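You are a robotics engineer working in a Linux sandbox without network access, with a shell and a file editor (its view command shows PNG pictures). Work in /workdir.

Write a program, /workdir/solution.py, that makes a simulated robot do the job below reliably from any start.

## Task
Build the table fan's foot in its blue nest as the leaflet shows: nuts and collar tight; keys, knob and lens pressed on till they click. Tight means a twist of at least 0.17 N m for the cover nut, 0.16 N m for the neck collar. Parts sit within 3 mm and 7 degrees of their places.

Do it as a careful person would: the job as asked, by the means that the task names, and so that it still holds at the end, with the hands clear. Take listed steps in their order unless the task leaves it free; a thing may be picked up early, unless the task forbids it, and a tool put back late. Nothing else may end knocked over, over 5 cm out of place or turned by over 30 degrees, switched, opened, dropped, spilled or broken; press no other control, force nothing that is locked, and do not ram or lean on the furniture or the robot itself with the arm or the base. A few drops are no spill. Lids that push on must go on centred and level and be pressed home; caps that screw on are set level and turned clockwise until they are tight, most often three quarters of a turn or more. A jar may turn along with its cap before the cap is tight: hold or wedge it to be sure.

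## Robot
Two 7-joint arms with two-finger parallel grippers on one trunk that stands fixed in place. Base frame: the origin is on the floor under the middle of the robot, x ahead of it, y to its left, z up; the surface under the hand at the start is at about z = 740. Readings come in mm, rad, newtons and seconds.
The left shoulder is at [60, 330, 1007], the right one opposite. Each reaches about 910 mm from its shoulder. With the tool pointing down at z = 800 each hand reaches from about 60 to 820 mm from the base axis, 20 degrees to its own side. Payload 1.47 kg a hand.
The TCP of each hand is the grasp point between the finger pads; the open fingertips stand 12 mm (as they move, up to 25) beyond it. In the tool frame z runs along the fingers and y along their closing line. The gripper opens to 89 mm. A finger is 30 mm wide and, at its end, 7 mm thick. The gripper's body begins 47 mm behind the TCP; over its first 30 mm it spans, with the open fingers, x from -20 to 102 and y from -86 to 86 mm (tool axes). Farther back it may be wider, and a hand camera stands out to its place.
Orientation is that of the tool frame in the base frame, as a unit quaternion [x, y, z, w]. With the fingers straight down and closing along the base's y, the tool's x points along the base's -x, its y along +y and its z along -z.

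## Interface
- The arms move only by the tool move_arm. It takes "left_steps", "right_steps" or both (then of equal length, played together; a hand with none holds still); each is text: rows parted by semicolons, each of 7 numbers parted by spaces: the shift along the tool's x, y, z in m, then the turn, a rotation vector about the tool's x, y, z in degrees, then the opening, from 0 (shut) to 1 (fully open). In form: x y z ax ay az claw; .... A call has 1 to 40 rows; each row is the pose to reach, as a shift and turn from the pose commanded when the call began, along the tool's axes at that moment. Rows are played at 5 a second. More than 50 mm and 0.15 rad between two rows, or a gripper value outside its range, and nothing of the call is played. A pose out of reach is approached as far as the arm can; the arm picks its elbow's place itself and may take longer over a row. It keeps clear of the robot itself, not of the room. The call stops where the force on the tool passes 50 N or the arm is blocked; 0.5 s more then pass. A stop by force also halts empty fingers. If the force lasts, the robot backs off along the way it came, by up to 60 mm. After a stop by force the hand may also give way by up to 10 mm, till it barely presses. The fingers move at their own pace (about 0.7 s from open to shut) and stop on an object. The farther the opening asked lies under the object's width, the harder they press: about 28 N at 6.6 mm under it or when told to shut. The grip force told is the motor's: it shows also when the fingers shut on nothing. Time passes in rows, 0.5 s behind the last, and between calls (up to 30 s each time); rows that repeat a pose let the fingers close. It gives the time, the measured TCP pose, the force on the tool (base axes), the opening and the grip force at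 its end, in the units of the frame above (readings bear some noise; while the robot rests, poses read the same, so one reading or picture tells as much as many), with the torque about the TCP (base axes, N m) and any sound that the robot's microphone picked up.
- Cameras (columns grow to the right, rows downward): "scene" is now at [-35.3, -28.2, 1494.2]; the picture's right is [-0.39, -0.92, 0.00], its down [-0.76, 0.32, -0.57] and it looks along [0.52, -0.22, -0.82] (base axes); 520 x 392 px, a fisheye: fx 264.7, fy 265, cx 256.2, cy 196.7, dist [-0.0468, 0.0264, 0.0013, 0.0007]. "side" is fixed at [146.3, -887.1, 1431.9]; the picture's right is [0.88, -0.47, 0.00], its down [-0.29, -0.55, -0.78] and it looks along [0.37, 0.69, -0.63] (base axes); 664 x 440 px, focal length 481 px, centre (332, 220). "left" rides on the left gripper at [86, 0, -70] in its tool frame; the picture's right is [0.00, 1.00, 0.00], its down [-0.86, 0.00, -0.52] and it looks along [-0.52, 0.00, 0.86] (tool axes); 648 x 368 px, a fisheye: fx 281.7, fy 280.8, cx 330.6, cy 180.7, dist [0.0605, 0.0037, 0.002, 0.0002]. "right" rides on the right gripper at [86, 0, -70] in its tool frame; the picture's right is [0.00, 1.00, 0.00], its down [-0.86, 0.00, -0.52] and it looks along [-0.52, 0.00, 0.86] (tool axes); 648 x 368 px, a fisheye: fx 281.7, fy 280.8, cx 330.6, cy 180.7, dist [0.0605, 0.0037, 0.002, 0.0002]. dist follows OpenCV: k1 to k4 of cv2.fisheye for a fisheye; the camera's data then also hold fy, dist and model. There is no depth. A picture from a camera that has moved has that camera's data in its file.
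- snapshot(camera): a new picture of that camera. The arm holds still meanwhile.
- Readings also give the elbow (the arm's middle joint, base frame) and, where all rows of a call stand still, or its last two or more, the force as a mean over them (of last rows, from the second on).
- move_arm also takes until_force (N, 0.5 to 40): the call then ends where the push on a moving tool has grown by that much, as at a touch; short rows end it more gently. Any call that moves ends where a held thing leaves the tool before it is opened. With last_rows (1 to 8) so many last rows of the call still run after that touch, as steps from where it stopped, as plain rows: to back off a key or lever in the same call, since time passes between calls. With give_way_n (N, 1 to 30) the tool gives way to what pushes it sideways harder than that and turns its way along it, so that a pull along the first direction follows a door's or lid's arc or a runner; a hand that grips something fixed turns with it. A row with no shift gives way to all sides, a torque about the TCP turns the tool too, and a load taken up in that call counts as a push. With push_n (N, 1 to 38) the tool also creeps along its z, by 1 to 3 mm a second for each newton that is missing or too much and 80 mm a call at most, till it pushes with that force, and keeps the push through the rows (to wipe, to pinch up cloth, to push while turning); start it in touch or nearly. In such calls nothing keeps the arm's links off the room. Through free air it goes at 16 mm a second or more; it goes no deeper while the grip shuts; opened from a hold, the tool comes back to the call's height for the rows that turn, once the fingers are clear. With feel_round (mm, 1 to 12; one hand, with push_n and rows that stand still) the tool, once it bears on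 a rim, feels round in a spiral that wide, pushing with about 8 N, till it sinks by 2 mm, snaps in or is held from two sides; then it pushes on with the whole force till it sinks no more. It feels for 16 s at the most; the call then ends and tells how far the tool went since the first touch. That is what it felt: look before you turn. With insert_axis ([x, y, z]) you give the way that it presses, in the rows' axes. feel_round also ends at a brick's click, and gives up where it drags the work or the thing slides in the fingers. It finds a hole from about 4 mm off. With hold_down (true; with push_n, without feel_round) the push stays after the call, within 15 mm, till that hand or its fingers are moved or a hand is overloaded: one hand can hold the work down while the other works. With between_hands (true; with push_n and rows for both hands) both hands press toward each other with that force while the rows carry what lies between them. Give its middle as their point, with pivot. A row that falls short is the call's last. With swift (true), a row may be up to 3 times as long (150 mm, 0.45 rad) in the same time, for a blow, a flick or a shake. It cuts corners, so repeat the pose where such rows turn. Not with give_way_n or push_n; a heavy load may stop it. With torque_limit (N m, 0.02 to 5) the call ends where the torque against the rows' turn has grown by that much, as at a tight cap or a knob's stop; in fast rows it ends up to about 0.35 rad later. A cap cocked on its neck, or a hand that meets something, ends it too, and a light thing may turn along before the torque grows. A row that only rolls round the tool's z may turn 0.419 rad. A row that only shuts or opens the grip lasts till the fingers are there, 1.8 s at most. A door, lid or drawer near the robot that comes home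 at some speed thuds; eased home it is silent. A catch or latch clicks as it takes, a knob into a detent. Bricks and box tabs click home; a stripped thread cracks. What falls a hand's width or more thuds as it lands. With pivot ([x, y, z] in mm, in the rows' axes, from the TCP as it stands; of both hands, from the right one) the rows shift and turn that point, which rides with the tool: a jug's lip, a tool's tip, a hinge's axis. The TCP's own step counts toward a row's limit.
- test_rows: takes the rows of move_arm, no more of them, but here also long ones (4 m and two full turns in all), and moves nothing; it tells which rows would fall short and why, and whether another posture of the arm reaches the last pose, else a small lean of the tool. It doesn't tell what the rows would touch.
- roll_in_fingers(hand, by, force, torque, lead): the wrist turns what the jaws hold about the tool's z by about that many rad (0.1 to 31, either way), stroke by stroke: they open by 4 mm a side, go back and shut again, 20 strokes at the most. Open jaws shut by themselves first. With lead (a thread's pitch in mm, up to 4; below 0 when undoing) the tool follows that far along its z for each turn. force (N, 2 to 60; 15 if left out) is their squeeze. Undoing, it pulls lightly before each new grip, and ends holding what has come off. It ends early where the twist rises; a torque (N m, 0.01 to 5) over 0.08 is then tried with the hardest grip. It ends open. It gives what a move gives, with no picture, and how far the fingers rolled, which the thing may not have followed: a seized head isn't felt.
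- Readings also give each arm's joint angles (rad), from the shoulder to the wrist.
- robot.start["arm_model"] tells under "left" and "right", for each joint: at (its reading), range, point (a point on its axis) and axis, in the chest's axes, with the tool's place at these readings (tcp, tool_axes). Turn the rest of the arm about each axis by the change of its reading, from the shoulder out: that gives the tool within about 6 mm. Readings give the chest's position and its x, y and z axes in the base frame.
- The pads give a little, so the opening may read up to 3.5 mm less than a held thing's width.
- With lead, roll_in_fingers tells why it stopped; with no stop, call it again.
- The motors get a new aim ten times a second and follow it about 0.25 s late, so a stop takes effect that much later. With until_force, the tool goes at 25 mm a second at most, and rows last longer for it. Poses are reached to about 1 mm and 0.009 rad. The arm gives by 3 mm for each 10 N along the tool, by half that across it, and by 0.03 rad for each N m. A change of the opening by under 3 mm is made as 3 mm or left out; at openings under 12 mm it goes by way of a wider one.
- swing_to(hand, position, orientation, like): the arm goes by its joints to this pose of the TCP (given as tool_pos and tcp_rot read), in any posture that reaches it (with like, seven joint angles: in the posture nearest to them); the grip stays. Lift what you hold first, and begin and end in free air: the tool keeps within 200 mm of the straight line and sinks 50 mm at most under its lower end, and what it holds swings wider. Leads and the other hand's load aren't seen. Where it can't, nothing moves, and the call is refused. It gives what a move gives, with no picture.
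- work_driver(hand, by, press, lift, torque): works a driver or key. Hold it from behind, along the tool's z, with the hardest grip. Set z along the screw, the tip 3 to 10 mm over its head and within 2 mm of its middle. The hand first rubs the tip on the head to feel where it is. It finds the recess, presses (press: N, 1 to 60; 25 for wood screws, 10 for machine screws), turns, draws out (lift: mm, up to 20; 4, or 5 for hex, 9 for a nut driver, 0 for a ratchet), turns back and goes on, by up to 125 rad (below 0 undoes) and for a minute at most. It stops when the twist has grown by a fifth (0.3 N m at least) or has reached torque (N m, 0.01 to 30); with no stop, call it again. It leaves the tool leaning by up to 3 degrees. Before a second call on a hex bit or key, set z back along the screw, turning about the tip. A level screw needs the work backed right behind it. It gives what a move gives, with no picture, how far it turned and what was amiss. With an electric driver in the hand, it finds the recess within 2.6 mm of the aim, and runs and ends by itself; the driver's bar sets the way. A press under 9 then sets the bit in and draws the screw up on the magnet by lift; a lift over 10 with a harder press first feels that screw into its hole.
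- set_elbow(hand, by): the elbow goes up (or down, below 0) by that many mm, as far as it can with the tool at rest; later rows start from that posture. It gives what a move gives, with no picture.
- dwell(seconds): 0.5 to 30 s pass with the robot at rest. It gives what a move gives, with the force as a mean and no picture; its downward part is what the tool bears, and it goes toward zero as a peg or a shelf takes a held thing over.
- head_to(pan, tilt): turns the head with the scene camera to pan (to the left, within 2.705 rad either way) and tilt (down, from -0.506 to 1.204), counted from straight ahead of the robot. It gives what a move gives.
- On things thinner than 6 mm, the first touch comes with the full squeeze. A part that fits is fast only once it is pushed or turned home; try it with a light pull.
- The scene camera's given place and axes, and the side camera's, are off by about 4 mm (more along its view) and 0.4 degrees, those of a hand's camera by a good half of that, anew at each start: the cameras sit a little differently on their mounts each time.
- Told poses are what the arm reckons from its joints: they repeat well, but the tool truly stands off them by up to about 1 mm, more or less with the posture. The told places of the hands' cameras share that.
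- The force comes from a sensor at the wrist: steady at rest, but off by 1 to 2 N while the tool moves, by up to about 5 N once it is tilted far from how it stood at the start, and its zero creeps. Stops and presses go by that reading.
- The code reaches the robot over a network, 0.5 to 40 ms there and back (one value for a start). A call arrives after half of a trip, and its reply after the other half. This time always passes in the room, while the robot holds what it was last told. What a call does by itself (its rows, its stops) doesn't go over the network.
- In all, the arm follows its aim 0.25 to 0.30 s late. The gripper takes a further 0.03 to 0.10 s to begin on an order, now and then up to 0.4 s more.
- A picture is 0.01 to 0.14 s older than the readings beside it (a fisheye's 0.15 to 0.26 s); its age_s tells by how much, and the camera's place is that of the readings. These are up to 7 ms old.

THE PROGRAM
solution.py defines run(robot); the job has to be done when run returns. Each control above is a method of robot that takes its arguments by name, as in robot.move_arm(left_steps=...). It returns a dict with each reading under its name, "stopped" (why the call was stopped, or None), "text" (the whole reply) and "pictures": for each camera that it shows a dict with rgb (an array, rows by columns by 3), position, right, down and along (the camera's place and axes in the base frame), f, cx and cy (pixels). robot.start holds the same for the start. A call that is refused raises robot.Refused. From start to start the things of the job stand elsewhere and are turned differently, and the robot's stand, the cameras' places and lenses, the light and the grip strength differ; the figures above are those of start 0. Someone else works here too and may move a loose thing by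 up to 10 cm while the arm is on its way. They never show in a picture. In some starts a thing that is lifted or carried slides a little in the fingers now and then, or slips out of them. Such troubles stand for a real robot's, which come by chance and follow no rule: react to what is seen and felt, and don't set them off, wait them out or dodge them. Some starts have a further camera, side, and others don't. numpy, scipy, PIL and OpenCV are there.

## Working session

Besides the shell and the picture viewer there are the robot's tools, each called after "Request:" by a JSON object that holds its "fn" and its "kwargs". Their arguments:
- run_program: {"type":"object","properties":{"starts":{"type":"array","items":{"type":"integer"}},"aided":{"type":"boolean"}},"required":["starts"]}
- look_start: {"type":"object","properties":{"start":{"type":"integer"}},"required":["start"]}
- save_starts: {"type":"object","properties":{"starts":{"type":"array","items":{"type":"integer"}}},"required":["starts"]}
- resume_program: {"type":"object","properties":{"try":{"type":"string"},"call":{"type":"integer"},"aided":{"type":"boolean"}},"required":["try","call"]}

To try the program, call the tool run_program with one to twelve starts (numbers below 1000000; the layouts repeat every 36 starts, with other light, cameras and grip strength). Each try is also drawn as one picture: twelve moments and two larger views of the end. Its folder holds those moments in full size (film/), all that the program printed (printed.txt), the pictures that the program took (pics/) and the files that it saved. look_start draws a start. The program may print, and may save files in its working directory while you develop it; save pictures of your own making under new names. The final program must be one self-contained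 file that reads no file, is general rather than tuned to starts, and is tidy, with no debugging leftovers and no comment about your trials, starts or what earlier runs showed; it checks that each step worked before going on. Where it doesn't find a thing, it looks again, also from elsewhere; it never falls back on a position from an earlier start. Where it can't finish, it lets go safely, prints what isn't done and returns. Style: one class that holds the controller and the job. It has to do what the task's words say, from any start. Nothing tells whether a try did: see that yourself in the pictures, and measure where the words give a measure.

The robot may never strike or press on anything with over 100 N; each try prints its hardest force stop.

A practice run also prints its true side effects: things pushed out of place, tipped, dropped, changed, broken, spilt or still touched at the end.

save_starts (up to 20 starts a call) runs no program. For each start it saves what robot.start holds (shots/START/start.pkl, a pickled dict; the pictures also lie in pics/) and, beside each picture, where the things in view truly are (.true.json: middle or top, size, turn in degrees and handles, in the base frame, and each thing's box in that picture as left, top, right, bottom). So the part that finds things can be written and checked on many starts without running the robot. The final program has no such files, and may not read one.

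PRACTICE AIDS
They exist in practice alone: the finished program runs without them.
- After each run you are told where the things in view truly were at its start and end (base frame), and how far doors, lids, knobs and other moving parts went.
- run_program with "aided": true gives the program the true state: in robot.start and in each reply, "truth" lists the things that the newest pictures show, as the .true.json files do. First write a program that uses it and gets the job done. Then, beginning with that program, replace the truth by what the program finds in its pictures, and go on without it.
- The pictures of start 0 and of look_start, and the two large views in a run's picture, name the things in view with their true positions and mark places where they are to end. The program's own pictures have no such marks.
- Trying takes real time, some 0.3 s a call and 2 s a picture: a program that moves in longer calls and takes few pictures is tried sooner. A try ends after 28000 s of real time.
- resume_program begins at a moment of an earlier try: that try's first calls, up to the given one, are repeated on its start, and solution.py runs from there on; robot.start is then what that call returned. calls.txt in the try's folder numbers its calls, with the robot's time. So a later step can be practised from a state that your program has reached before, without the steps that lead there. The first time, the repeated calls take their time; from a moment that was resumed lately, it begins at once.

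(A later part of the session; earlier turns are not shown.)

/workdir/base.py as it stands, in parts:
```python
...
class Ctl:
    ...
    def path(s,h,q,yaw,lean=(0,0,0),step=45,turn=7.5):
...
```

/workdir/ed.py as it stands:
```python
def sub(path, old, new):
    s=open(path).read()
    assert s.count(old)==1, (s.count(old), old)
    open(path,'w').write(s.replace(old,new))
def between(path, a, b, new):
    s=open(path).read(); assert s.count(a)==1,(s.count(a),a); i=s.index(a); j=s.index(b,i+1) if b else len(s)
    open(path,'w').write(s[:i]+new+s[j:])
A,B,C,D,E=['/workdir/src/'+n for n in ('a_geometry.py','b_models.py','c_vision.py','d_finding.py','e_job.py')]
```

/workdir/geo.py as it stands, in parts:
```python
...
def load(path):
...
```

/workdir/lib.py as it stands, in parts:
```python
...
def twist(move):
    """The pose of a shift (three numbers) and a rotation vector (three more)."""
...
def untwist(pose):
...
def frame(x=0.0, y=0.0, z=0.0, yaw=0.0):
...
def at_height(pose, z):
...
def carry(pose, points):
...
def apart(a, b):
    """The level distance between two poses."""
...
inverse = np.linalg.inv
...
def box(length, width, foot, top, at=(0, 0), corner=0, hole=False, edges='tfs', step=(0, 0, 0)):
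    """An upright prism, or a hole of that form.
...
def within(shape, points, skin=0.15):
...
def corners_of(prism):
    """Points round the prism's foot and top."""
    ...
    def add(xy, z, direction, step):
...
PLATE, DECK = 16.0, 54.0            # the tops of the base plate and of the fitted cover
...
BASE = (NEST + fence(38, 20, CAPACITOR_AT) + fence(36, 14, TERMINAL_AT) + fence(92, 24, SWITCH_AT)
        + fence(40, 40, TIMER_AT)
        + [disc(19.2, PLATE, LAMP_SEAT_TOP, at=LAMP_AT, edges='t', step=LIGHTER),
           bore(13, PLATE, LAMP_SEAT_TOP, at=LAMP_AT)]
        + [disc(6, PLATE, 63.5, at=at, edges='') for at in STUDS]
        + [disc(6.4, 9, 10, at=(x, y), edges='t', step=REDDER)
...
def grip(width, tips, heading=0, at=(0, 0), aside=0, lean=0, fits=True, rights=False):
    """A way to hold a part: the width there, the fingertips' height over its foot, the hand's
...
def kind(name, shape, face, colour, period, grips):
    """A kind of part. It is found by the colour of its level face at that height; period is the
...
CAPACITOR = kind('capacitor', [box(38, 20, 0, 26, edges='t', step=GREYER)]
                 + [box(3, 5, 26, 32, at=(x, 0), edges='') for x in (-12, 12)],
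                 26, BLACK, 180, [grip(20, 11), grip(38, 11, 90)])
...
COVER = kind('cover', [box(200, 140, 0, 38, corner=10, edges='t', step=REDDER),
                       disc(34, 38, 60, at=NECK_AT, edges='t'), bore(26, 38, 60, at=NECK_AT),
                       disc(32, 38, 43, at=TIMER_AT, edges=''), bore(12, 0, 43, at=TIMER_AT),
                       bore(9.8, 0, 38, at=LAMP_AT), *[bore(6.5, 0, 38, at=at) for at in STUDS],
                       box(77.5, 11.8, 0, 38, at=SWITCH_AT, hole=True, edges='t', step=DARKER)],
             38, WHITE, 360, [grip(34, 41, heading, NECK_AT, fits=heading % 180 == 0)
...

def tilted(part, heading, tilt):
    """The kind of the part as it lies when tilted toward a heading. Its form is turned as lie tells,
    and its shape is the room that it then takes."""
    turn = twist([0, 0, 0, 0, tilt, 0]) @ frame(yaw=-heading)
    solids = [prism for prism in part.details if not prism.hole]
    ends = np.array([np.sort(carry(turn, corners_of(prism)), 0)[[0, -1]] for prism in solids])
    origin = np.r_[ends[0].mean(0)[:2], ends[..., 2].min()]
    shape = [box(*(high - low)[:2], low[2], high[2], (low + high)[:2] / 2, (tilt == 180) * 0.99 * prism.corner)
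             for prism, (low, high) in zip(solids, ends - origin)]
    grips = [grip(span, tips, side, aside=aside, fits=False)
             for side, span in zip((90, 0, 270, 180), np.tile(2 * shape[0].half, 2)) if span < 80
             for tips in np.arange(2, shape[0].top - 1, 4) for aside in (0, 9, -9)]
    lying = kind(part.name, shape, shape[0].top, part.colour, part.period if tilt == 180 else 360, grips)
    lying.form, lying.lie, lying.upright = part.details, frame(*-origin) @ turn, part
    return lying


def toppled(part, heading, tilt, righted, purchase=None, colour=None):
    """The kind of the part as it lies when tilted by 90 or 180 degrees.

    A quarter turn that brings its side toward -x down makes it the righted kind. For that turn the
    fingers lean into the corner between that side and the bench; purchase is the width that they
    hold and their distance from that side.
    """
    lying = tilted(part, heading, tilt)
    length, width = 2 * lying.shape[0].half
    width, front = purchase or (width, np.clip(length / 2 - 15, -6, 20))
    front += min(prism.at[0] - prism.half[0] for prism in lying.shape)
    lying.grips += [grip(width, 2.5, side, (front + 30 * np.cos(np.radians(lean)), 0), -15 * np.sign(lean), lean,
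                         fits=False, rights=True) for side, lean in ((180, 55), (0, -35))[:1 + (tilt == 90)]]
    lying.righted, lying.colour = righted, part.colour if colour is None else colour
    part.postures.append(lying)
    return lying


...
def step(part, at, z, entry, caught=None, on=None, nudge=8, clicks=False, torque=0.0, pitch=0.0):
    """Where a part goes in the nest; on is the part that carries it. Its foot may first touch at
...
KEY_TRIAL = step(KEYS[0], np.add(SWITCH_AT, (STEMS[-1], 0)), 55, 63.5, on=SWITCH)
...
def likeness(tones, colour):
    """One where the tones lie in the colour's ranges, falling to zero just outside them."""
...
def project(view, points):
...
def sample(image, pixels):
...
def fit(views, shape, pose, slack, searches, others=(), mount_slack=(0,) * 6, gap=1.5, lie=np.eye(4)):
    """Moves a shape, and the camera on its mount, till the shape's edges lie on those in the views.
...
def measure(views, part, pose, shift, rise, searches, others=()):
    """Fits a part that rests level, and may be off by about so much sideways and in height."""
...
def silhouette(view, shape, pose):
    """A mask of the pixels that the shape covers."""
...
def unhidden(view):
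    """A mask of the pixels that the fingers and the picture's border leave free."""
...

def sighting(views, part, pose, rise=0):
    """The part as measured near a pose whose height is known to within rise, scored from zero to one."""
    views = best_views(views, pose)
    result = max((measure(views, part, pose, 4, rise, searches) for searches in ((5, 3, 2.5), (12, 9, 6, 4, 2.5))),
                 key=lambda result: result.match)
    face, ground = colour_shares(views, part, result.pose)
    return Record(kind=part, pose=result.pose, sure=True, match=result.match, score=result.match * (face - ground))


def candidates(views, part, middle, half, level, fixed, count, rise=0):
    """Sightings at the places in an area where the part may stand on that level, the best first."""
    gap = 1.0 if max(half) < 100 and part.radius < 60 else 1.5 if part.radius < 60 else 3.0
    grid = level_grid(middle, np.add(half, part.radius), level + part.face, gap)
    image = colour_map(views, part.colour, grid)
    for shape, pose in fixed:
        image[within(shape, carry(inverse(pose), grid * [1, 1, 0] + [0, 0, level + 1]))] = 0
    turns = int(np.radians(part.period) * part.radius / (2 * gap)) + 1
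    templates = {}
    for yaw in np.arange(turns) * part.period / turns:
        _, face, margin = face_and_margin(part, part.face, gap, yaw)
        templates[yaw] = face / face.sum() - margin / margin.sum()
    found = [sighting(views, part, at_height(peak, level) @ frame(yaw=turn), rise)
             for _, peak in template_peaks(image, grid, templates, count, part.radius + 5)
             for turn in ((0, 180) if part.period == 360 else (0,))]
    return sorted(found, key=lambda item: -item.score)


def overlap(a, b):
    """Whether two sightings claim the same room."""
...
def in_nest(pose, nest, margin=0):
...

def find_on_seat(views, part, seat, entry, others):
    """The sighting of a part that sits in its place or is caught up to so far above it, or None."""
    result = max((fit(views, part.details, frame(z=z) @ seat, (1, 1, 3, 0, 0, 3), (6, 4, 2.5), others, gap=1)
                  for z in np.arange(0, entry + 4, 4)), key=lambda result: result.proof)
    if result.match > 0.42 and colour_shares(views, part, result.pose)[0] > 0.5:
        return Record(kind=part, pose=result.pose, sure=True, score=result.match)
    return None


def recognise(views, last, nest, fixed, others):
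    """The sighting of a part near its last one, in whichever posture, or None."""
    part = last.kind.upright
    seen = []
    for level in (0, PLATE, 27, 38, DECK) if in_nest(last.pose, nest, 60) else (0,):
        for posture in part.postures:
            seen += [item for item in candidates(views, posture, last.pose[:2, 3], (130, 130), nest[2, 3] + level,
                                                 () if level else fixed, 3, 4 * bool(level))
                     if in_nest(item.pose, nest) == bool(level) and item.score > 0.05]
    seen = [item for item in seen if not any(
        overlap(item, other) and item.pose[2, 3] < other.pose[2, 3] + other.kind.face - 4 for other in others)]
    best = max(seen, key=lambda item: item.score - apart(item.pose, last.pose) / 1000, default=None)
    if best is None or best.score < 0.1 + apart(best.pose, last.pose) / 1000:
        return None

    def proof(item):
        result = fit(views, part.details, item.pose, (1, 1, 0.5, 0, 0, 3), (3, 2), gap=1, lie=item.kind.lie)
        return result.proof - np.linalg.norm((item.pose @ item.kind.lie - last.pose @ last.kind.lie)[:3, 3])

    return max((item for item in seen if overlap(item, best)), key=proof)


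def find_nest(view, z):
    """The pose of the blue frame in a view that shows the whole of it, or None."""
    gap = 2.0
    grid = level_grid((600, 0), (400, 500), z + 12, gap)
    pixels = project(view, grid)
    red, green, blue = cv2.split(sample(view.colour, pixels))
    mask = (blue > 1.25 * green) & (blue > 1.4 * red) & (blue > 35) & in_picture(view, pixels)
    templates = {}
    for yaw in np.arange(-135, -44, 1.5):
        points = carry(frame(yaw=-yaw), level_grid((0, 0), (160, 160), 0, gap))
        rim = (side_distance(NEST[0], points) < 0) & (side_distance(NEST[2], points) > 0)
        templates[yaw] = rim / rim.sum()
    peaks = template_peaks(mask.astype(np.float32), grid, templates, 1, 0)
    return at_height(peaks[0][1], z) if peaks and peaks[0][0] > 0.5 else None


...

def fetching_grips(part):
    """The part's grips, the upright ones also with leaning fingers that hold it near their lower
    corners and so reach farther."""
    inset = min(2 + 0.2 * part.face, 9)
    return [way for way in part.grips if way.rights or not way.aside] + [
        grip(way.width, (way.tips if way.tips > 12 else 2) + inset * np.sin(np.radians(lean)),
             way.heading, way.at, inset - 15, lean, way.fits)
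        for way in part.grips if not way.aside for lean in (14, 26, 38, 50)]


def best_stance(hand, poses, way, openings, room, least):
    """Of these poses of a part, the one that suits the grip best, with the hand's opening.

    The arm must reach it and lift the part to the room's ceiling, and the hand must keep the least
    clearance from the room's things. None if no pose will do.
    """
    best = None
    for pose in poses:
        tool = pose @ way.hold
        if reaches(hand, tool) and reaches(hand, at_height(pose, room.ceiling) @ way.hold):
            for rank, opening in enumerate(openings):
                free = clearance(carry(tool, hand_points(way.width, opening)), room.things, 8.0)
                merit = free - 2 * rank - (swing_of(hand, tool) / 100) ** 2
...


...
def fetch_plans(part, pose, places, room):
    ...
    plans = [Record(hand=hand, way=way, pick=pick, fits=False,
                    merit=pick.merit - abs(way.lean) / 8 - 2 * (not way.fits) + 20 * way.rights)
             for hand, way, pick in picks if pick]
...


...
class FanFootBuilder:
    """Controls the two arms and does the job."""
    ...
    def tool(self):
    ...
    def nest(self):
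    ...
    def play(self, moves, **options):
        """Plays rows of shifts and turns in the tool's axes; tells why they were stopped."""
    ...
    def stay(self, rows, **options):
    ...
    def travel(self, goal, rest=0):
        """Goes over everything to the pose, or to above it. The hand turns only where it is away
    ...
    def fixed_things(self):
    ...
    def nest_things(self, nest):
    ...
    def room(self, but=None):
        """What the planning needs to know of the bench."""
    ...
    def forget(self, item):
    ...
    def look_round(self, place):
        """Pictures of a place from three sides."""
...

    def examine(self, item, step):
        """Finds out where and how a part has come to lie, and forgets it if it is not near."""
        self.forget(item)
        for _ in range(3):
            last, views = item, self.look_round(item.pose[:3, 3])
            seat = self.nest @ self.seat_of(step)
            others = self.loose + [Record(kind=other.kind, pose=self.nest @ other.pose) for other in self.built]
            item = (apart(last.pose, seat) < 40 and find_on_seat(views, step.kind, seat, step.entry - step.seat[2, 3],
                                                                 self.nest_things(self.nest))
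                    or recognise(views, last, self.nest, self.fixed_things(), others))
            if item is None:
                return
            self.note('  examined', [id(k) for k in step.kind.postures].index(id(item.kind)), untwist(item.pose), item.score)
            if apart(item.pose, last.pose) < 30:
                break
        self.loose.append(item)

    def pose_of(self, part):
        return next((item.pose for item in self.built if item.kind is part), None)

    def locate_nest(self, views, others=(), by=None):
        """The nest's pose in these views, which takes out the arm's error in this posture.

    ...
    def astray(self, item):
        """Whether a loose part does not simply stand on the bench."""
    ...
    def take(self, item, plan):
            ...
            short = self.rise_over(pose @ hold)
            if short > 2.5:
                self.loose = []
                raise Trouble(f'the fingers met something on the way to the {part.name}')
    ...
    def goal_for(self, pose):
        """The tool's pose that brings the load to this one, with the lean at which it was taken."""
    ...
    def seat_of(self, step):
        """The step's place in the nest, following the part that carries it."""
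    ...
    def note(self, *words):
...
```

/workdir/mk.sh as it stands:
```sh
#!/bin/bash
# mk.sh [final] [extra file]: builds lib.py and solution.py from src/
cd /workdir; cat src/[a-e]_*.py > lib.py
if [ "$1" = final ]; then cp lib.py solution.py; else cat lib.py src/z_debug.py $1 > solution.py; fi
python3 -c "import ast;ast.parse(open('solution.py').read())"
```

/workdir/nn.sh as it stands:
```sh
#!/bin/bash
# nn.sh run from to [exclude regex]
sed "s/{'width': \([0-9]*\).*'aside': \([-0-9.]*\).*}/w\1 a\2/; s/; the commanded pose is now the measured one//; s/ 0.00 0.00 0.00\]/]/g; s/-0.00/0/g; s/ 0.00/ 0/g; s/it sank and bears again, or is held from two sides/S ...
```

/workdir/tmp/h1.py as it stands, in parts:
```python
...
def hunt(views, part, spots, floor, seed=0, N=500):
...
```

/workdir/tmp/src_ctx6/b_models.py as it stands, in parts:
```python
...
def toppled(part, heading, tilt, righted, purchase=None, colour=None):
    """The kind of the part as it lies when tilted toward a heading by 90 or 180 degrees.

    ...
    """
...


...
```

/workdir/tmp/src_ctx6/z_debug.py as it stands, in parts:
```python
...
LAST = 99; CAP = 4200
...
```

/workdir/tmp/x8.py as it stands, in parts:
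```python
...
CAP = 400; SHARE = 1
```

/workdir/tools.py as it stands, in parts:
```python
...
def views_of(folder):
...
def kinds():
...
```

View /workdir/tmp/a.png

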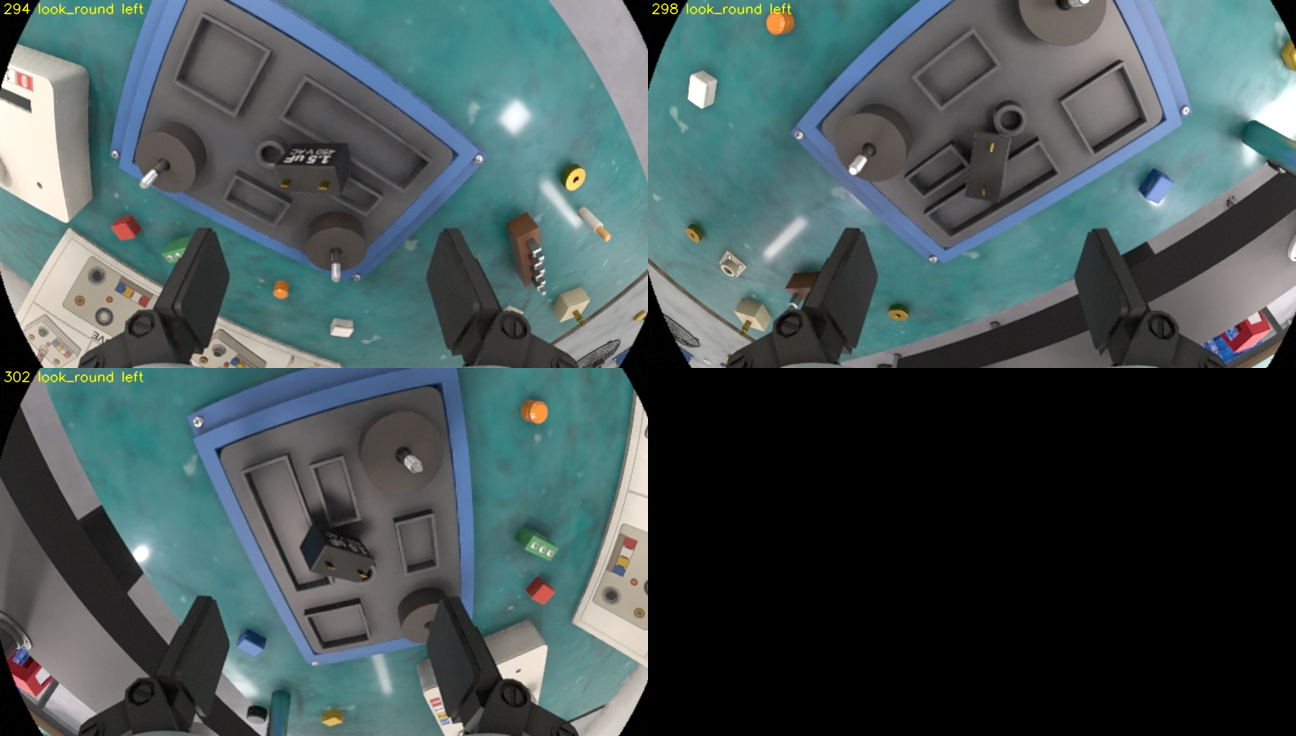

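```bash
cd /workdir; rm -rf tmp/src_ctx7a; cp -r src tmp/src_ctx7a; cat > tmp/e1.py <<'EOF'
import sys; sys.path.insert(0,'/workdir')
from ed import *
between(B,'def tilted(part, heading, tilt):','def toppled(','''def tilted(part, turn, period=360):
    """The kind of the part as it lies after that turn. Its form is turned as lie tells, and its
    shape is the room that it then takes."""
    solids = [prism for prism in part.details if not prism.hole]
    ends = np.array([np.sort(carry(turn, corners_of(prism)), 0)[[0, -1]] for prism in solids])
    origin = np.r_[ends[0].mean(0)[:2], ends[..., 2].min()]
    shape = [box(*(high - low)[:2], low[2], high[2], (low + high)[:2] / 2, (period == 0) * 0.99 * prism.corner)
             for prism, (low, high) in zip(solids, ends - origin)]
    handle = shape[part is COVER]
    grips = [grip(span, handle.foot + 2, side, handle.at, fits=False)
             for side, span in zip((90, 0, 270, 180), np.tile(2 * handle.half, 2)) if span < 80]
    lying = kind(part.name, shape, handle.top, part.colour, period, grips)
    lying.form, lying.lie, lying.upright = part.details, frame(*-origin) @ turn, part
    return lying


''')
sub(B,"lying = tilted(part, heading, tilt)","lying = tilted(part, twist([0, 0, 0, 0, tilt, 0]) @ frame(yaw=-heading), part.period if tilt == 180 else 360)")
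sub(B,"as it lies when tilted by 90 or 180 degrees.","as it lies when tilted toward a heading by 90 or 180 degrees.")
between(D,'def fetching_grips(part):','def best_stance(','''def fetching_grips(part):
    """The part's grips, the upright ones also higher up, aside, and with leaning fingers that hold
    it near their lower corners and so reach farther."""
    inset = min(2 + 0.2 * part.face, 9)
    ways = [way for way in part.grips if way.rights or not way.aside]
    for way in [way for way in ways if not way.rights]:
        variants = [(tips, aside, 0) for tips in np.arange(way.tips, part.face - 3, 4) for aside in (0, 9, -9)][1:]
        variants += [((way.tips if way.tips > 12 else 2) + inset * np.sin(np.radians(lean)), inset - 15, lean)
                     for lean in (14, 26, 38, 50)]
        ways += [grip(way.width, tips, way.heading, way.at, aside, lean, way.fits) for tips, aside, lean in variants]
    return ways


''')
sub(D,"merit=pick.merit - abs(way.lean) / 8 - 2 * (not way.fits) + 20 * way.rights)","merit=pick.merit - (abs(way.lean) + abs(way.aside)) / 8 - 0.7 * (way.tips - lowest)\n                    - 2 * (not way.fits) + 20 * way.rights)".replace("0.7 * (way.tips - lowest)","way.tips / 2"))
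# recognise: bench only
sub(D,'''def sighting(views, part, pose, rise=0):
    """The part as measured near a pose whose height is known to within rise, scored from zero to one."""''','''def sighting(views, part, pose):
    """The part as measured near a pose on the bench, scored from zero to one."""''')
sub(D,"measure(views, part, pose, 4, rise, searches)","measure(views, part, pose, 4, 0, searches)")
sub(D,"def candidates(views, part, middle, half, level, fixed, count, rise=0):","def candidates(views, part, middle, half, level, fixed, count):")
sub(D,"@ frame(yaw=turn), rise)","@ frame(yaw=turn))")
between(D,'def recognise(','    best = max(seen','''def recognise(views, last, nest, fixed, others):
    """The sighting of a part on the bench near its last one, in whichever posture, or None."""
    part = last.kind.upright
    seen = [item for posture in part.postures
            for item in candidates(views, posture, last.pose[:2, 3], (130, 130), nest[2, 3], fixed, 3)
            if item.score > 0.05 and not in_nest(item.pose, nest) and not any(overlap(item, other) for other in others)]
''')
sub(D,'def find_nest(view, z):','''def hunt(views, part, spot, things):
    """The sighting of a part that lies at any tilt among the things near a spot, or None. Its form
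    is fitted from many random poses, the most where its colour shows, and the best fits are varied."""
    random = np.random.default_rng()
    middle = frame(z=part.face / 2)
    core = 0.7 * carry(inverse(middle), corners_of(part.details[0]))

    def attempt(pose, shift=0, turn=0):
        pose = pose @ twist(random.normal(0, [shift] * 3 + [turn] * 3))
        result = fit(views, part.details, pose, (6, 6, 6, 15, 15, 15), (10, 7, 4), gap=1.5 + part.radius / 15,
                     lie=inverse(middle))
        points = carry(result.pose, core)
        result.proof *= not any(within(shape, carry(inverse(place), points)).mean() > 0.1 for shape, place in things)
        return result

    def best(count):
        return sorted(tries, key=lambda result: -result.proof)[:count]

    spots = spot + middle[:3, 3] + random.standard_t(2, (30000, 3)) * [14, 14, 5]
    odds = np.prod([0.03 + likeness(sample(view.tones, project(view, spots[None]))[0], part.colour)
                    for view in views], 0)
    tries = []
    for spot in random.choice(spots, 700, p=odds / odds.sum()):
        lie = random.choice(part.postures).lie
        tries.append(attempt(frame(*spot, random.uniform(0, 360)) @ frame(*-lie[:3, 3]) @ lie, 0, 12))
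    for count, shift, turn in ((40, 4, 15), (15, 3, 12), (5, 2, 8)):
        tries += [attempt(result.pose, shift, turn) for result in best(count) for _ in range(8)]
        tries += [attempt(best(1)[0].pose @ twist([0, 0, 0, *flip]))
                  for flip in Rotation.create_group('O').as_rotvec(degrees=True)]
    form = best(1)[0].pose @ inverse(middle)
    masks = [silhouette(view, part.details, form) * view.mask for view in views]
    share = sum((mask * likeness(view.tones, part.colour)).sum() for mask, view in zip(masks, views)) / (np.sum(masks) + 1)
    lying = tilted(part, min((frame(yaw=yaw) @ frame(*-form[:3, 3]) @ form for yaw in range(0, 90, 2)),
                             key=lambda turn: np.ptp(carry(turn, core), axis=0)[:2].prod()))
    return Record(kind=lying, pose=form @ inverse(lying.lie), sure=True, score=share, match=best(1)[0].match, proof=best(1)[0].proof)


def find_nest(view, z):''')
EOF
python3 tmp/e1.py; ./mk.sh
cat > tmp/h2.py <<'EOF'
# collects look_round triples near the nest
import sys; sys.path.insert(0,'/workdir')
from tools import *
from lib import *
import os
out=[]
for f in sorted(glob.glob('/workdir/runs/0[12]*_start*')):
    if not os.path.exists(f+'/log.pkl'): continue
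    try: D=pickle.load(open(f+'/log.pkl','rb'))
    except Exception: continue
    L=[m for m in D['log'] if m['where'][0]=='look_round' and 'examine' in m['where']]
    for i in range(0,len(L)-2,3):
        m=L[i+1]
        if m['nest'] is not None and in_nest(m['tool'],m['nest'],30): print(f.split('/')[-1],round(L[i]['time']),round(L[i+2]['time']),m['step'],carry(inverse(m['nest']),m['tool'][:3,3]).round())
EOF
python3 tmp/h2.py
```

```text
025_start27 294 302 2 [-27. -16. 116.]
025_start27 314 322 2 [111.  43. 116.]
026_start76 895 903 8 [-67.  38. 116.]
026_start76 911 919 8 [-151.  -19.  116.]
026_start76 1142 1150 9 [-151.  -21.  116.]
026_start76 1630 1638 13 [ 13.  66. 116.]
026_start80 1130 1138 10 [-76.  79. 116.]
```

```bash
cd /workdir; cat > tmp/e2.py <<'EOF'
import sys; sys.path.insert(0,'/workdir')
from ed import *
between(E,'    def examine(self, item, step):','    def pose_of(','''    def examine(self, item, step):
        """Finds out where and how a part has come to lie, and forgets it if it is not near."""
        self.forget(item)
        for _ in range(3):
            last, views = item, self.look_round(item.pose[:3, 3])
            seat, things = self.nest @ self.seat_of(step), self.nest_things(self.nest)
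            floor = self.nest[2, 3] + in_nest(last.pose, self.nest) * (PLATE + 7 if self.pose_of(COVER) is None else DECK)
            item = (apart(last.pose, seat) < 40 and find_on_seat(views, step, seat, things)
                    or recognise(views, last, self.nest, self.fixed_things(), self.loose)
                    or hunt(views, step.kind, [*last.pose[:2, 3], floor], self.room().things))
            if item is None:
                return
            self.note('  examined', ([id(k) for k in step.kind.postures] + [id(item.kind)]).index(id(item.kind)) - len(step.kind.postures), untwist(item.pose), (item.pose @ item.kind.lie)[:3, 2], item.score, getattr(item, 'match', 0), getattr(item, 'proof', 0))
            self.checked(item)
            if apart(item.pose, last.pose) < 30:
                break
        self.loose.append(item)

    def checked(self, item):
        pass

''')
sub(D,'''def find_on_seat(views, part, seat, entry, others):
    """The sighting of a part that sits in its place or is caught up to so far above it, or None."""
''','''def find_on_seat(views, step, seat, others):
    """The sighting of the step's part if it sits in its place or is caught just above it."""
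    part, entry = step.kind, step.entry - step.seat[2, 3]
''')
sub(E,"            if short > 2.5:\n","            if short > (8 if self.astray(item) else 2.5):\n")
sub(D,"    lying = tilted(part, min(","    if best(1)[0].match < 0.4 or share < 0.25:\n        print('hunt failed', best(1)[0].match, best(1)[0].proof, share)\n        return None\n    lying = tilted(part, min(")
EOF
python3 tmp/e2.py
cat > tmp/x11.py <<'EOF'
# drop practice over the nest
_bring = FanFootBuilder.bring_over
_dropped = set(); SHARE = 0.6; LAST = 8; CAP = 2200
def _bring_over(self, step, stance, nest):
    index = len(self.built) + 100 * (step is KEY_TRIAL)
    rng = np.random.default_rng([int(self.nests['left'][0, 3] * 100), index])
    if index not in _dropped and rng.random() < SHARE:
        _dropped.add(index)
        goal = at_height(self.goal_for(stance.pose), self.tool[2, 3])
        way = self.tool[:3, 3] - goal[:3, 3]; back = max(0, rng.uniform(-15, 70))
        via = self.tool if back else goal; via[:3, 3] = goal[:3, 3] + back * way / np.linalg.norm(way)
        self.travel(via)
        self.note('DROP', step.kind.name, back, carry(inverse(self.nest), (self.tool @ self.load.pose)[:3, 3]))
        self.opening[self.hand] = min(self.width + 6, 89); self.play([[0, 0, 0, 0, 0, 0], [*rng.normal(0, 6, 2), 0, 0, 0, 0]])
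        self.opening[self.hand] = 0; self.stay(5)
    return _bring(self, step, stance, nest)
FanFootBuilder.bring_over = _bring_over
_truth = []
_pic0 = FanFootBuilder.picture
def _checked(self, item):
    part = item.kind.upright; c = carry(item.pose @ item.kind.lie, [0, 0, part.height / 2])
    T = self.robot.snapshot(camera='scene').get('truth') or []
    T = T['things'] if isinstance(T, dict) else T
    T = [t for t in T if part.name.split()[-1] in t['name'] or part.name.split()[0] in t['name']]
    if T:
        t = min(T, key=lambda t: np.linalg.norm(t['centre'] - c)); self.note('    truth off', t['centre'] - c)
FanFootBuilder.checked = _checked
EOF
(cat tmp/x11.py; echo "CAP = 420; SHARE = 1") > tmp/x8.py; ./mk.sh tmp/x8.py
cat > tmp/h3.py <<'EOF'
import sys,time; sys.path.insert(0,'/workdir')
from tools import *
from lib import *
np.set_printoptions(suppress=True,precision=2,linewidth=200)
V,D=views_of('runs/025_start27'); V=[v for v in V if 292<v.time<303]
for v in V: v.mask=unhidden(v)
K=kinds(); nest=V[0].nest
for seed in range(4):
    t=time.time(); r=hunt(V,CAPACITOR,[467.4,26.7,763],[(BASE,nest)]+[(K[n].shape,nest@p) for n,p in V[0].built])
    if r: print(round(time.time()-t,1),untwist(r.pose),(r.pose@r.kind.lie)[:3,2],r.proof,r.match,r.score,r.kind.shape[0].half)
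EOF
export OMP_NUM_THREADS=1; (python3 tmp/h3.py &  python3 tmp/t11.py 0 3 7; wait)
```

```text
hunt failed 0.1394334467546705 -0.0 0.91885215
15.9 [468.8   17.91 755.93   0.    -0.   -46.  ] [ 0.27 -0.21  0.94] 136.77823850088487 0.5224570967213351 0.8702481 [22.25 10.93]
hunt failed 0.3372536073897478 -0.0 0.877792
16.0 [468.77  17.98 755.95  -0.    -0.   -46.  ] [ 0.27 -0.21  0.94] 144.3042604646913 0.5255865701440599 0.8709299 [22.28 10.95]Traceback (most recent call last):
  File "/workdir/tmp/t11.py", line 6, in <module>
    D=pickle.load(open(f'tmp/found{s}.pkl','rb'))
                  ~~~~^^^^^^^^^^^^^^^^^^^^^^^^^^
FileNotFoundError: [Errno 2] No such file or directory: 'tmp/found0.pkl'
```

```bash
cd /workdir; ls tmp/found*.pkl | tr '\n' ' '; python3 - <<'EOF'
from ed import *
sub(D,"result.proof *= not any(within(shape, carry(inverse(place), points)).mean() > 0.1 for shape, place in things)","result.proof -= 1000 * any(within(shape, carry(inverse(place), points)).mean() > 0.1 for shape, place in things)")
EOF
./mk.sh tmp/x8.py; export OMP_NUM_THREADS=1; (python3 tmp/h3.py &  python3 tmp/t11.py 3 7 12; wait)
```

```text
tmp/found1.pkl tmp/found10.pkl tmp/found11.pkl tmp/found12.pkl tmp/found14.pkl tmp/found2.pkl tmp/found3.pkl tmp/found35.pkl tmp/found4.pkl tmp/found5.pkl tmp/found6.pkl tmp/found7.pkl tmp/found8.pkl tmp/found9.pkl 3 [485. -50.] t21 capa:l0,l-35, lamp:l0,l55, swit:l0,l55, nut:l0,l55,l55, whit:l0,l55, tube:r0,r55,
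17.3 [468.77  17.97 755.93   0.     0.   -46.  ] [ 0.27 -0.21  0.94] 140.56387783528493 0.5230826203558062 0.8709299 [22.27 10.96]
17.5 [468.79  17.93 755.93  -0.    -0.   -46.  ] [ 0.27 -0.21  0.94] 140.20555060809613 0.523373862523794 0.8705468 [22.25 10.92]
18.4 [468.36  17.08 755.67   0.     0.   -46.  ] [ 0.29 -0.16  0.94] 141.19826766304644 0.505371430199227 0.87828904 [22.31 11.54]
hunt failed 0.33629425739500246 -15.34140640317289 0.88552696
7 [585. -99.] t8 capa:l0,l55, lamp:l0,l-35, swit:l0,l55, nut:r55,r55, whit:r0,r55, tube:r0,r55,
12 [536.  50.] t5 capa:l0,l-35, lamp:l0,l-35, swit:l26,l55, nut:l55,l55, whit:r0,r55, tube:r0,r55,
```

Request:
{"fn": "run_program", "kwargs": {"starts": [14], "aided": true}}

```text
start 14: the program crashed; ended at 184 s after 100 calls; force stops 0; side effects: none; picture: runs/027_start14/film.png
truly, at the start (base frame, mm): iron weight middle [771.0, 216.0, 750.0], turned -134.0 degrees; iron weight middle [780.0, 464.0, 750.0], turned 89.0 degrees; run capacitor middle [433.0, 457.0, 756.0], turned -163.0 degrees; terminal block middle [567.0, 464.0, 749.0], turned 100.0 degrees; speed switch middle [542.0, 354.0, 764.0], turned -86.0 degrees; clockwork timer middle [752.0, 323.0, 766.0], turned -142.0 degrees; pilot lamp middle [827.0, 484.0, 763.0], turned -68.0 degrees; top cover middle [642.0, -238.0, 770.0], turned -103.0 degrees; trim ring middle [489.0, -123.0, 744.0], turned 80.0 degrees; neck tube middle [782.0, -3.0, 775.0], turned 133.0 degrees; cover nut middle [455.0, 244.0, 746.0], turned -150.0 degrees; cover nut middle [636.0, 325.0, 746.0], turned -141.0 degrees; piano key middle [690.0, 219.0, 747.0], turned 91.0 degrees; piano key middle [578.0, -62.0, 747.0], turned 176.0 degrees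; piano key middle [715.0, 29.0, 747.0], turned 157.0 degrees; piano key middle [436.0, 166.0, 747.0], turned -4.0 degrees
truly, at the end (base frame, mm): iron weight middle [771.0, 216.0, 750.0], turned -134.0 degrees; iron weight middle [643.0, 204.0, 766.0], turned 86.0 degrees; run capacitor middle [433.0, 457.0, 756.0], turned -163.0 degrees; terminal block middle [567.0, 464.0, 749.0], turned 100.0 degrees; speed switch middle [542.0, 354.0, 764.0], turned -86.0 degrees; clockwork timer middle [752.0, 323.0, 766.0], turned -142.0 degrees; pilot lamp middle [827.0, 484.0, 763.0], turned -68.0 degrees; top cover middle [642.0, -238.0, 770.0], turned -103.0 degrees; trim ring middle [489.0, -123.0, 744.0], turned 80.0 degrees; neck tube middle [782.0, -3.0, 775.0], turned 133.0 degrees; cover nut middle [455.0, 244.0, 746.0], turned -150.0 degrees; cover nut middle [636.0, 325.0, 746.0], turned -141.0 degrees; piano key middle [690.0, 219.0, 747.0], turned 91.0 degrees; piano key middle [578.0, -62.0, 747.0], turned 176.0 degrees; piano key middle [715.0, 29.0, 747.0], turned 157.0 degrees; piano key middle [436.0, 166.0, 747.0], turned -4.0 degrees
Trying again: the weight slipped out
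built 0 real 164 cpu 36
Traceback (most recent call last):
  File "solution.py", line 1791, in run
    b.build()
    ~~~~~~~^^
  File "solution.py", line 1734, in build
    self.carry_out(step, self.assemble)
    ~~~~~~~~~~~~~~^^^^^^^^^^^^^^^^^^^^^
  File "solution.py", line 1659, in carry_out
    item, plan = self.plan(step)
                 ~~~~~~~~~^^^^^^
  File "solution.py", line 1344, in plan
    for plan in planner(item.kind, item.pose, stances_in_nest(part, seat, room), room)]
                ~~~~~~~^^^^^^^^^^^^^^^^^^^^^^^^^^^^^^^^^^^^^^^^^^^^^^^^^^^^^^^^^^^^^^^
  File "solution.py", line 977, in fetch_plans
    plan.place = stance_to_set_down(plan.hand, lifted, plan.pick.pose, way, places, room)
                 ~~~~~~~~~~~~~~~~~~^^^^^^^^^^^^^^^^^^^^^^^^^^^^^^^^^^^^^^^^^^^^^^^^^^^^^^
  File "solution.py", line 954, in stance_to_set_down
    if stance and is_handy(part, turned, places, room):
                  ~~~~~~~~^^^^^^^^^^^^^^^^^^^^^^^^^^^^
  File "solution.py", line 935, in is_handy
    return direct_plans(part, pose, [(hand, way, place) for hand, way, place in places
  File "solution.py", line 917, in direct_plans
    merit=pick.merit + min(place.merit, 3) - 0.1 * part.grips.index(way))
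                                                   ~~~~~~~~~~~~~~~~^^^^^
ValueError: namespace(width=46, tips=4, heading=0, at=(0, 0), aside=0, lean=0, fits=True, hold=array([[ 1.  ,  0.  ,  0.  ,  0.  ],
       [ 0.  , -1.  ,  0.  ,  0.  ],
       [ 0.  ,  0.  , -1.  , 27.39],
       [ 0.  ,  0.  ,  0.  ,  1.  ]]), rights=False) is not in list
```

```bash
cd /workdir; python3 - <<'EOF'
from ed import *
sub(D,"0.1 * part.grips.index(way)","0.1 * part.upright.grips.index(way)")
EOF
./mk.sh tmp/x8.py; ./nn.sh 027_start14 100 400
```

```text
 103.0 #60   seen [-0.24 -0.43 0] 0.85 0.76
 110.2 #64   astride [0.35 -0.45 0] 0.56 [-0.04 -0.10 -0.76] 0.74
 115.7 #69   gripped 45.20 [-0.20 -0.04 0] 0.61 [-0.04 -0.04 -0.49 -0.23 0.10 0]
 127.5 #75   set down [744.9 440.8 739.0 0.11 0 10.34]
 131.3 #78 weight left w46 a0 0 True [744.9 440.8 739.7 0 0 10.34] 11.00
 133.6 #80   seen [0.40 0.05 0 0 0 -10.34] 0.91 0.86
 140.8 #84   astride [-0.03 -0.82 0] 0.52 [-0.27 -0.05 -0.69] 0.69
 144.0 #87   gripped 45.20 [-0.84 0 0] 0.54 [-1.21 0 -0.55 0.02 0.23 0]
 149.3 #90 DROP weight 25.10 [-90.0 46.9 92.3]
 153.2 #92   lost at [630.2 192.2 831.6 0 0.11 10.21]
 153.2 #92 TROUBLE the weight slipped out
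 165.8 #99   examined 0 [642.9 204.6 753.6 0 0 -82.0] [0.01 -0.08 -1.00] 0.89 0.80 139.49
 165.8 #100     truth off [0.07 -0.60 0.68]
```

Request:
{"fn": "run_program", "kwargs": {"starts": [14], "aided": true}}

```text
start 14: the program crashed; ended at 421 s after 243 calls; force stops 0; side effects: none; picture: runs/028_start14/film.png
truly, at the start (base frame, mm): iron weight middle [771.0, 216.0, 750.0], turned -134.0 degrees; iron weight middle [780.0, 464.0, 750.0], turned 89.0 degrees; run capacitor middle [433.0, 457.0, 756.0], turned -163.0 degrees; terminal block middle [567.0, 464.0, 749.0], turned 100.0 degrees; speed switch middle [542.0, 354.0, 764.0], turned -86.0 degrees; clockwork timer middle [752.0, 323.0, 766.0], turned -142.0 degrees; pilot lamp middle [827.0, 484.0, 763.0], turned -68.0 degrees; top cover middle [642.0, -238.0, 770.0], turned -103.0 degrees; trim ring middle [489.0, -123.0, 744.0], turned 80.0 degrees; neck tube middle [782.0, -3.0, 775.0], turned 133.0 degrees; cover nut middle [455.0, 244.0, 746.0], turned -150.0 degrees; cover nut middle [636.0, 325.0, 746.0], turned -141.0 degrees; piano key middle [690.0, 219.0, 747.0], turned 91.0 degrees; piano key middle [578.0, -62.0, 747.0], turned 176.0 degrees; piano key middle [715.0, 29.0, 747.0], turned 157.0 degrees; piano key middle [436.0, 166.0, 747.0], turned -4.0 degrees
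truly, at the end (base frame, mm): iron weight middle [622.0, 32.0, 766.0], turned -131.0 degrees; iron weight middle [621.0, 168.0, 766.0], turned 38.0 degrees; run capacitor middle [433.0, 457.0, 756.0], turned -163.0 degrees; terminal block middle [567.0, 464.0, 749.0], turned 100.0 degrees; speed switch middle [542.0, 354.0, 764.0], turned -86.0 degrees; clockwork timer middle [752.0, 323.0, 766.0], turned -142.0 degrees; pilot lamp middle [827.0, 484.0, 763.0], turned -68.0 degrees; top cover middle [642.0, -238.0, 770.0], turned -103.0 degrees; trim ring middle [489.0, -123.0, 744.0], turned 80.0 degrees; neck tube middle [782.0, -3.0, 775.0], turned 133.0 degrees; cover nut middle [455.0, 244.0, 746.0], turned -150.0 degrees; cover nut middle [636.0, 325.0, 746.0], turned -141.0 degrees; piano key middle [690.0, 219.0, 747.0], turned 91.0 degrees; piano key middle [578.0, -62.0, 747.0], turned 176.0 degrees; piano key middle [715.0, 29.0, 747.0], turned 157.0 degrees; piano key middle [436.0, 166.0, 747.0], turned -4.0 degrees
Trying again: the weight slipped out
Trying again: the weight slipped out
built 1 real 365 cpu 56
too long
```

```bash
cd /workdir; ./nn.sh 028_start14 150 430 'seen\|nest \[' 150
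```

```text
 160.3 #95   examined -2 [620.9 168.1 756.4 0 0 -89.9] [0.00 0 1.00] 0.66 0 0
 160.3 #96     truth off [0.12 -0.14 -0.38]
 160.3 #96 weight left w46 a0 0 False [620.9 168.1 756.4 0 0 -89.9] 3.97
 178.3 #102   astride [-0.01 0.11 0] 0.36 [-0.17 -0.27 -0.29] 0.29
 183.6 #107   gripped 45.20 [0.44 0.21 0] 0.42 [0.18 0.21 -0.31 0.11 -0.23 0]
 194.3 #112   set down [724.9 160.3 740.2 0.11 -0.23 -0.11]
 198.2 #115 weight left w46 a0 0 True [724.9 160.3 739.8 0 0 -0.12] 10.98
 207.7 #121   astride [-0.18 -0.60 0] 0.60 [-0.10 -0.12 0] 0.70
 209.7 #123   gripped 45.20 [-0.16 -0.15 0] 0.67 [0.36 -0.15 0.13 0.12 -0.34 0]
 216.2 #129   slide 0.25 45.20
 231.3 #135   lowered [0.13 0.27 0.17 0.09 -0.13 0.18] [-0.09 0.03 -0.20]
 237.9 #142   inspected [0.27 -0.31 -0.19] 0.36
 237.9 #142 weight left w46 a-9.0 14 False [771.6 217.3 739.8] 3.40
 242.6 #144 weight left w46 a-9.0 14 False [790.4 163.6 739.8] 3.40
 255.2 #151   astride [-0.07 -0.20 0] 0.52 [-0.04 -0.04 -0.06] 0.70
 258.4 #154   gripped 46.10 [0.01 0 0] 0.56 [-0.19 0 0.01 0.28 -0.03 0]
 272.0 #160   set down [725.4 160.5 740.1 0.57 -0.36 -9.91]
 275.8 #163 weight left w46 a0 0 True [725.4 160.5 739.8 0 0 -9.91] 11.00
 285.6 #169   astride [-0.47 -0.62 0] 0.61 [0.04 -0.15 0.33] 0.67
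 292.3 #175   gripped 46.10 [0.32 -0.04 0] 0.59 [0.56 -0.04 -0.44 0.01 -0.11 0]
 297.1 #178 DROP weight 36.21 [38.6 60.0 91.4]
 300.4 #180   lost at [647.0 58.0 831.0 0 -0.23 -9.87]
 300.4 #180 TROUBLE the weight slipped out
 312.9 #187   examined 0 [648.2 55.3 755.4 0 0 -22.00] [0 -0.01 1.00] 0.92 0.75 124.15
 312.9 #188     truth off [-0.23 -0.28 0.40]
 312.9 #188 weight left w a-9 0 False [648.2 55.3 755.4 0 0 -22.00] -1.80
 343.5 #194   astride [-0.89 -0.45 0 0 0 0.02] 0.63 [-0.45 -0.43 0.21 0 0 -0.16] 0.66
 350.2 #200   gripped 45.20 [-0.10 0.06 0 0 0 0.05] 0.60 [0.43 0.06 -0.05 -0.13 0.09 0.05]
 361.9 #205   set down [725.8 140.2 739.4 -0.12 0 -21.97]
 378.4 #214   examined -2 [726.4 140.0 739.8] [0.00 0 1.00] 0.80 0.84 0
 378.4 #215     truth off [-0.41 -0.01 0.16]
 378.4 #215 weight left w46 a0 0 True [726.4 140.0 739.8] 11.00
 390.9 #221   astride [-0.62 -0.37 0] 0.66 [0.03 -0.16 0.45] 0.70
 393.2 #223   gripped 45.20 [-0.05 0 0] 0.59 [-0.03 0 0.08 0.11 0.02 0]
 400.6 #229   slide 0.25 45.20
 407.5 #234   lowered [-0.29 0.52 -44.3 -0.02 0.36 0.07] [-0.07 0.27 -0.20]
 410.6 #236   pushed [-0.24 0.61 -11.82 -0.05 0.25 0.07] [-0.03 0.14 -0.20]
 414.0 #237   lowered [-0.12 0.42 0.38 -0.05 0.25 0.07] [-0.17 0.10 -0.60]
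```

```bash
cd /workdir; ./mk.sh tmp/x11.py
```

```text
(no output)
```

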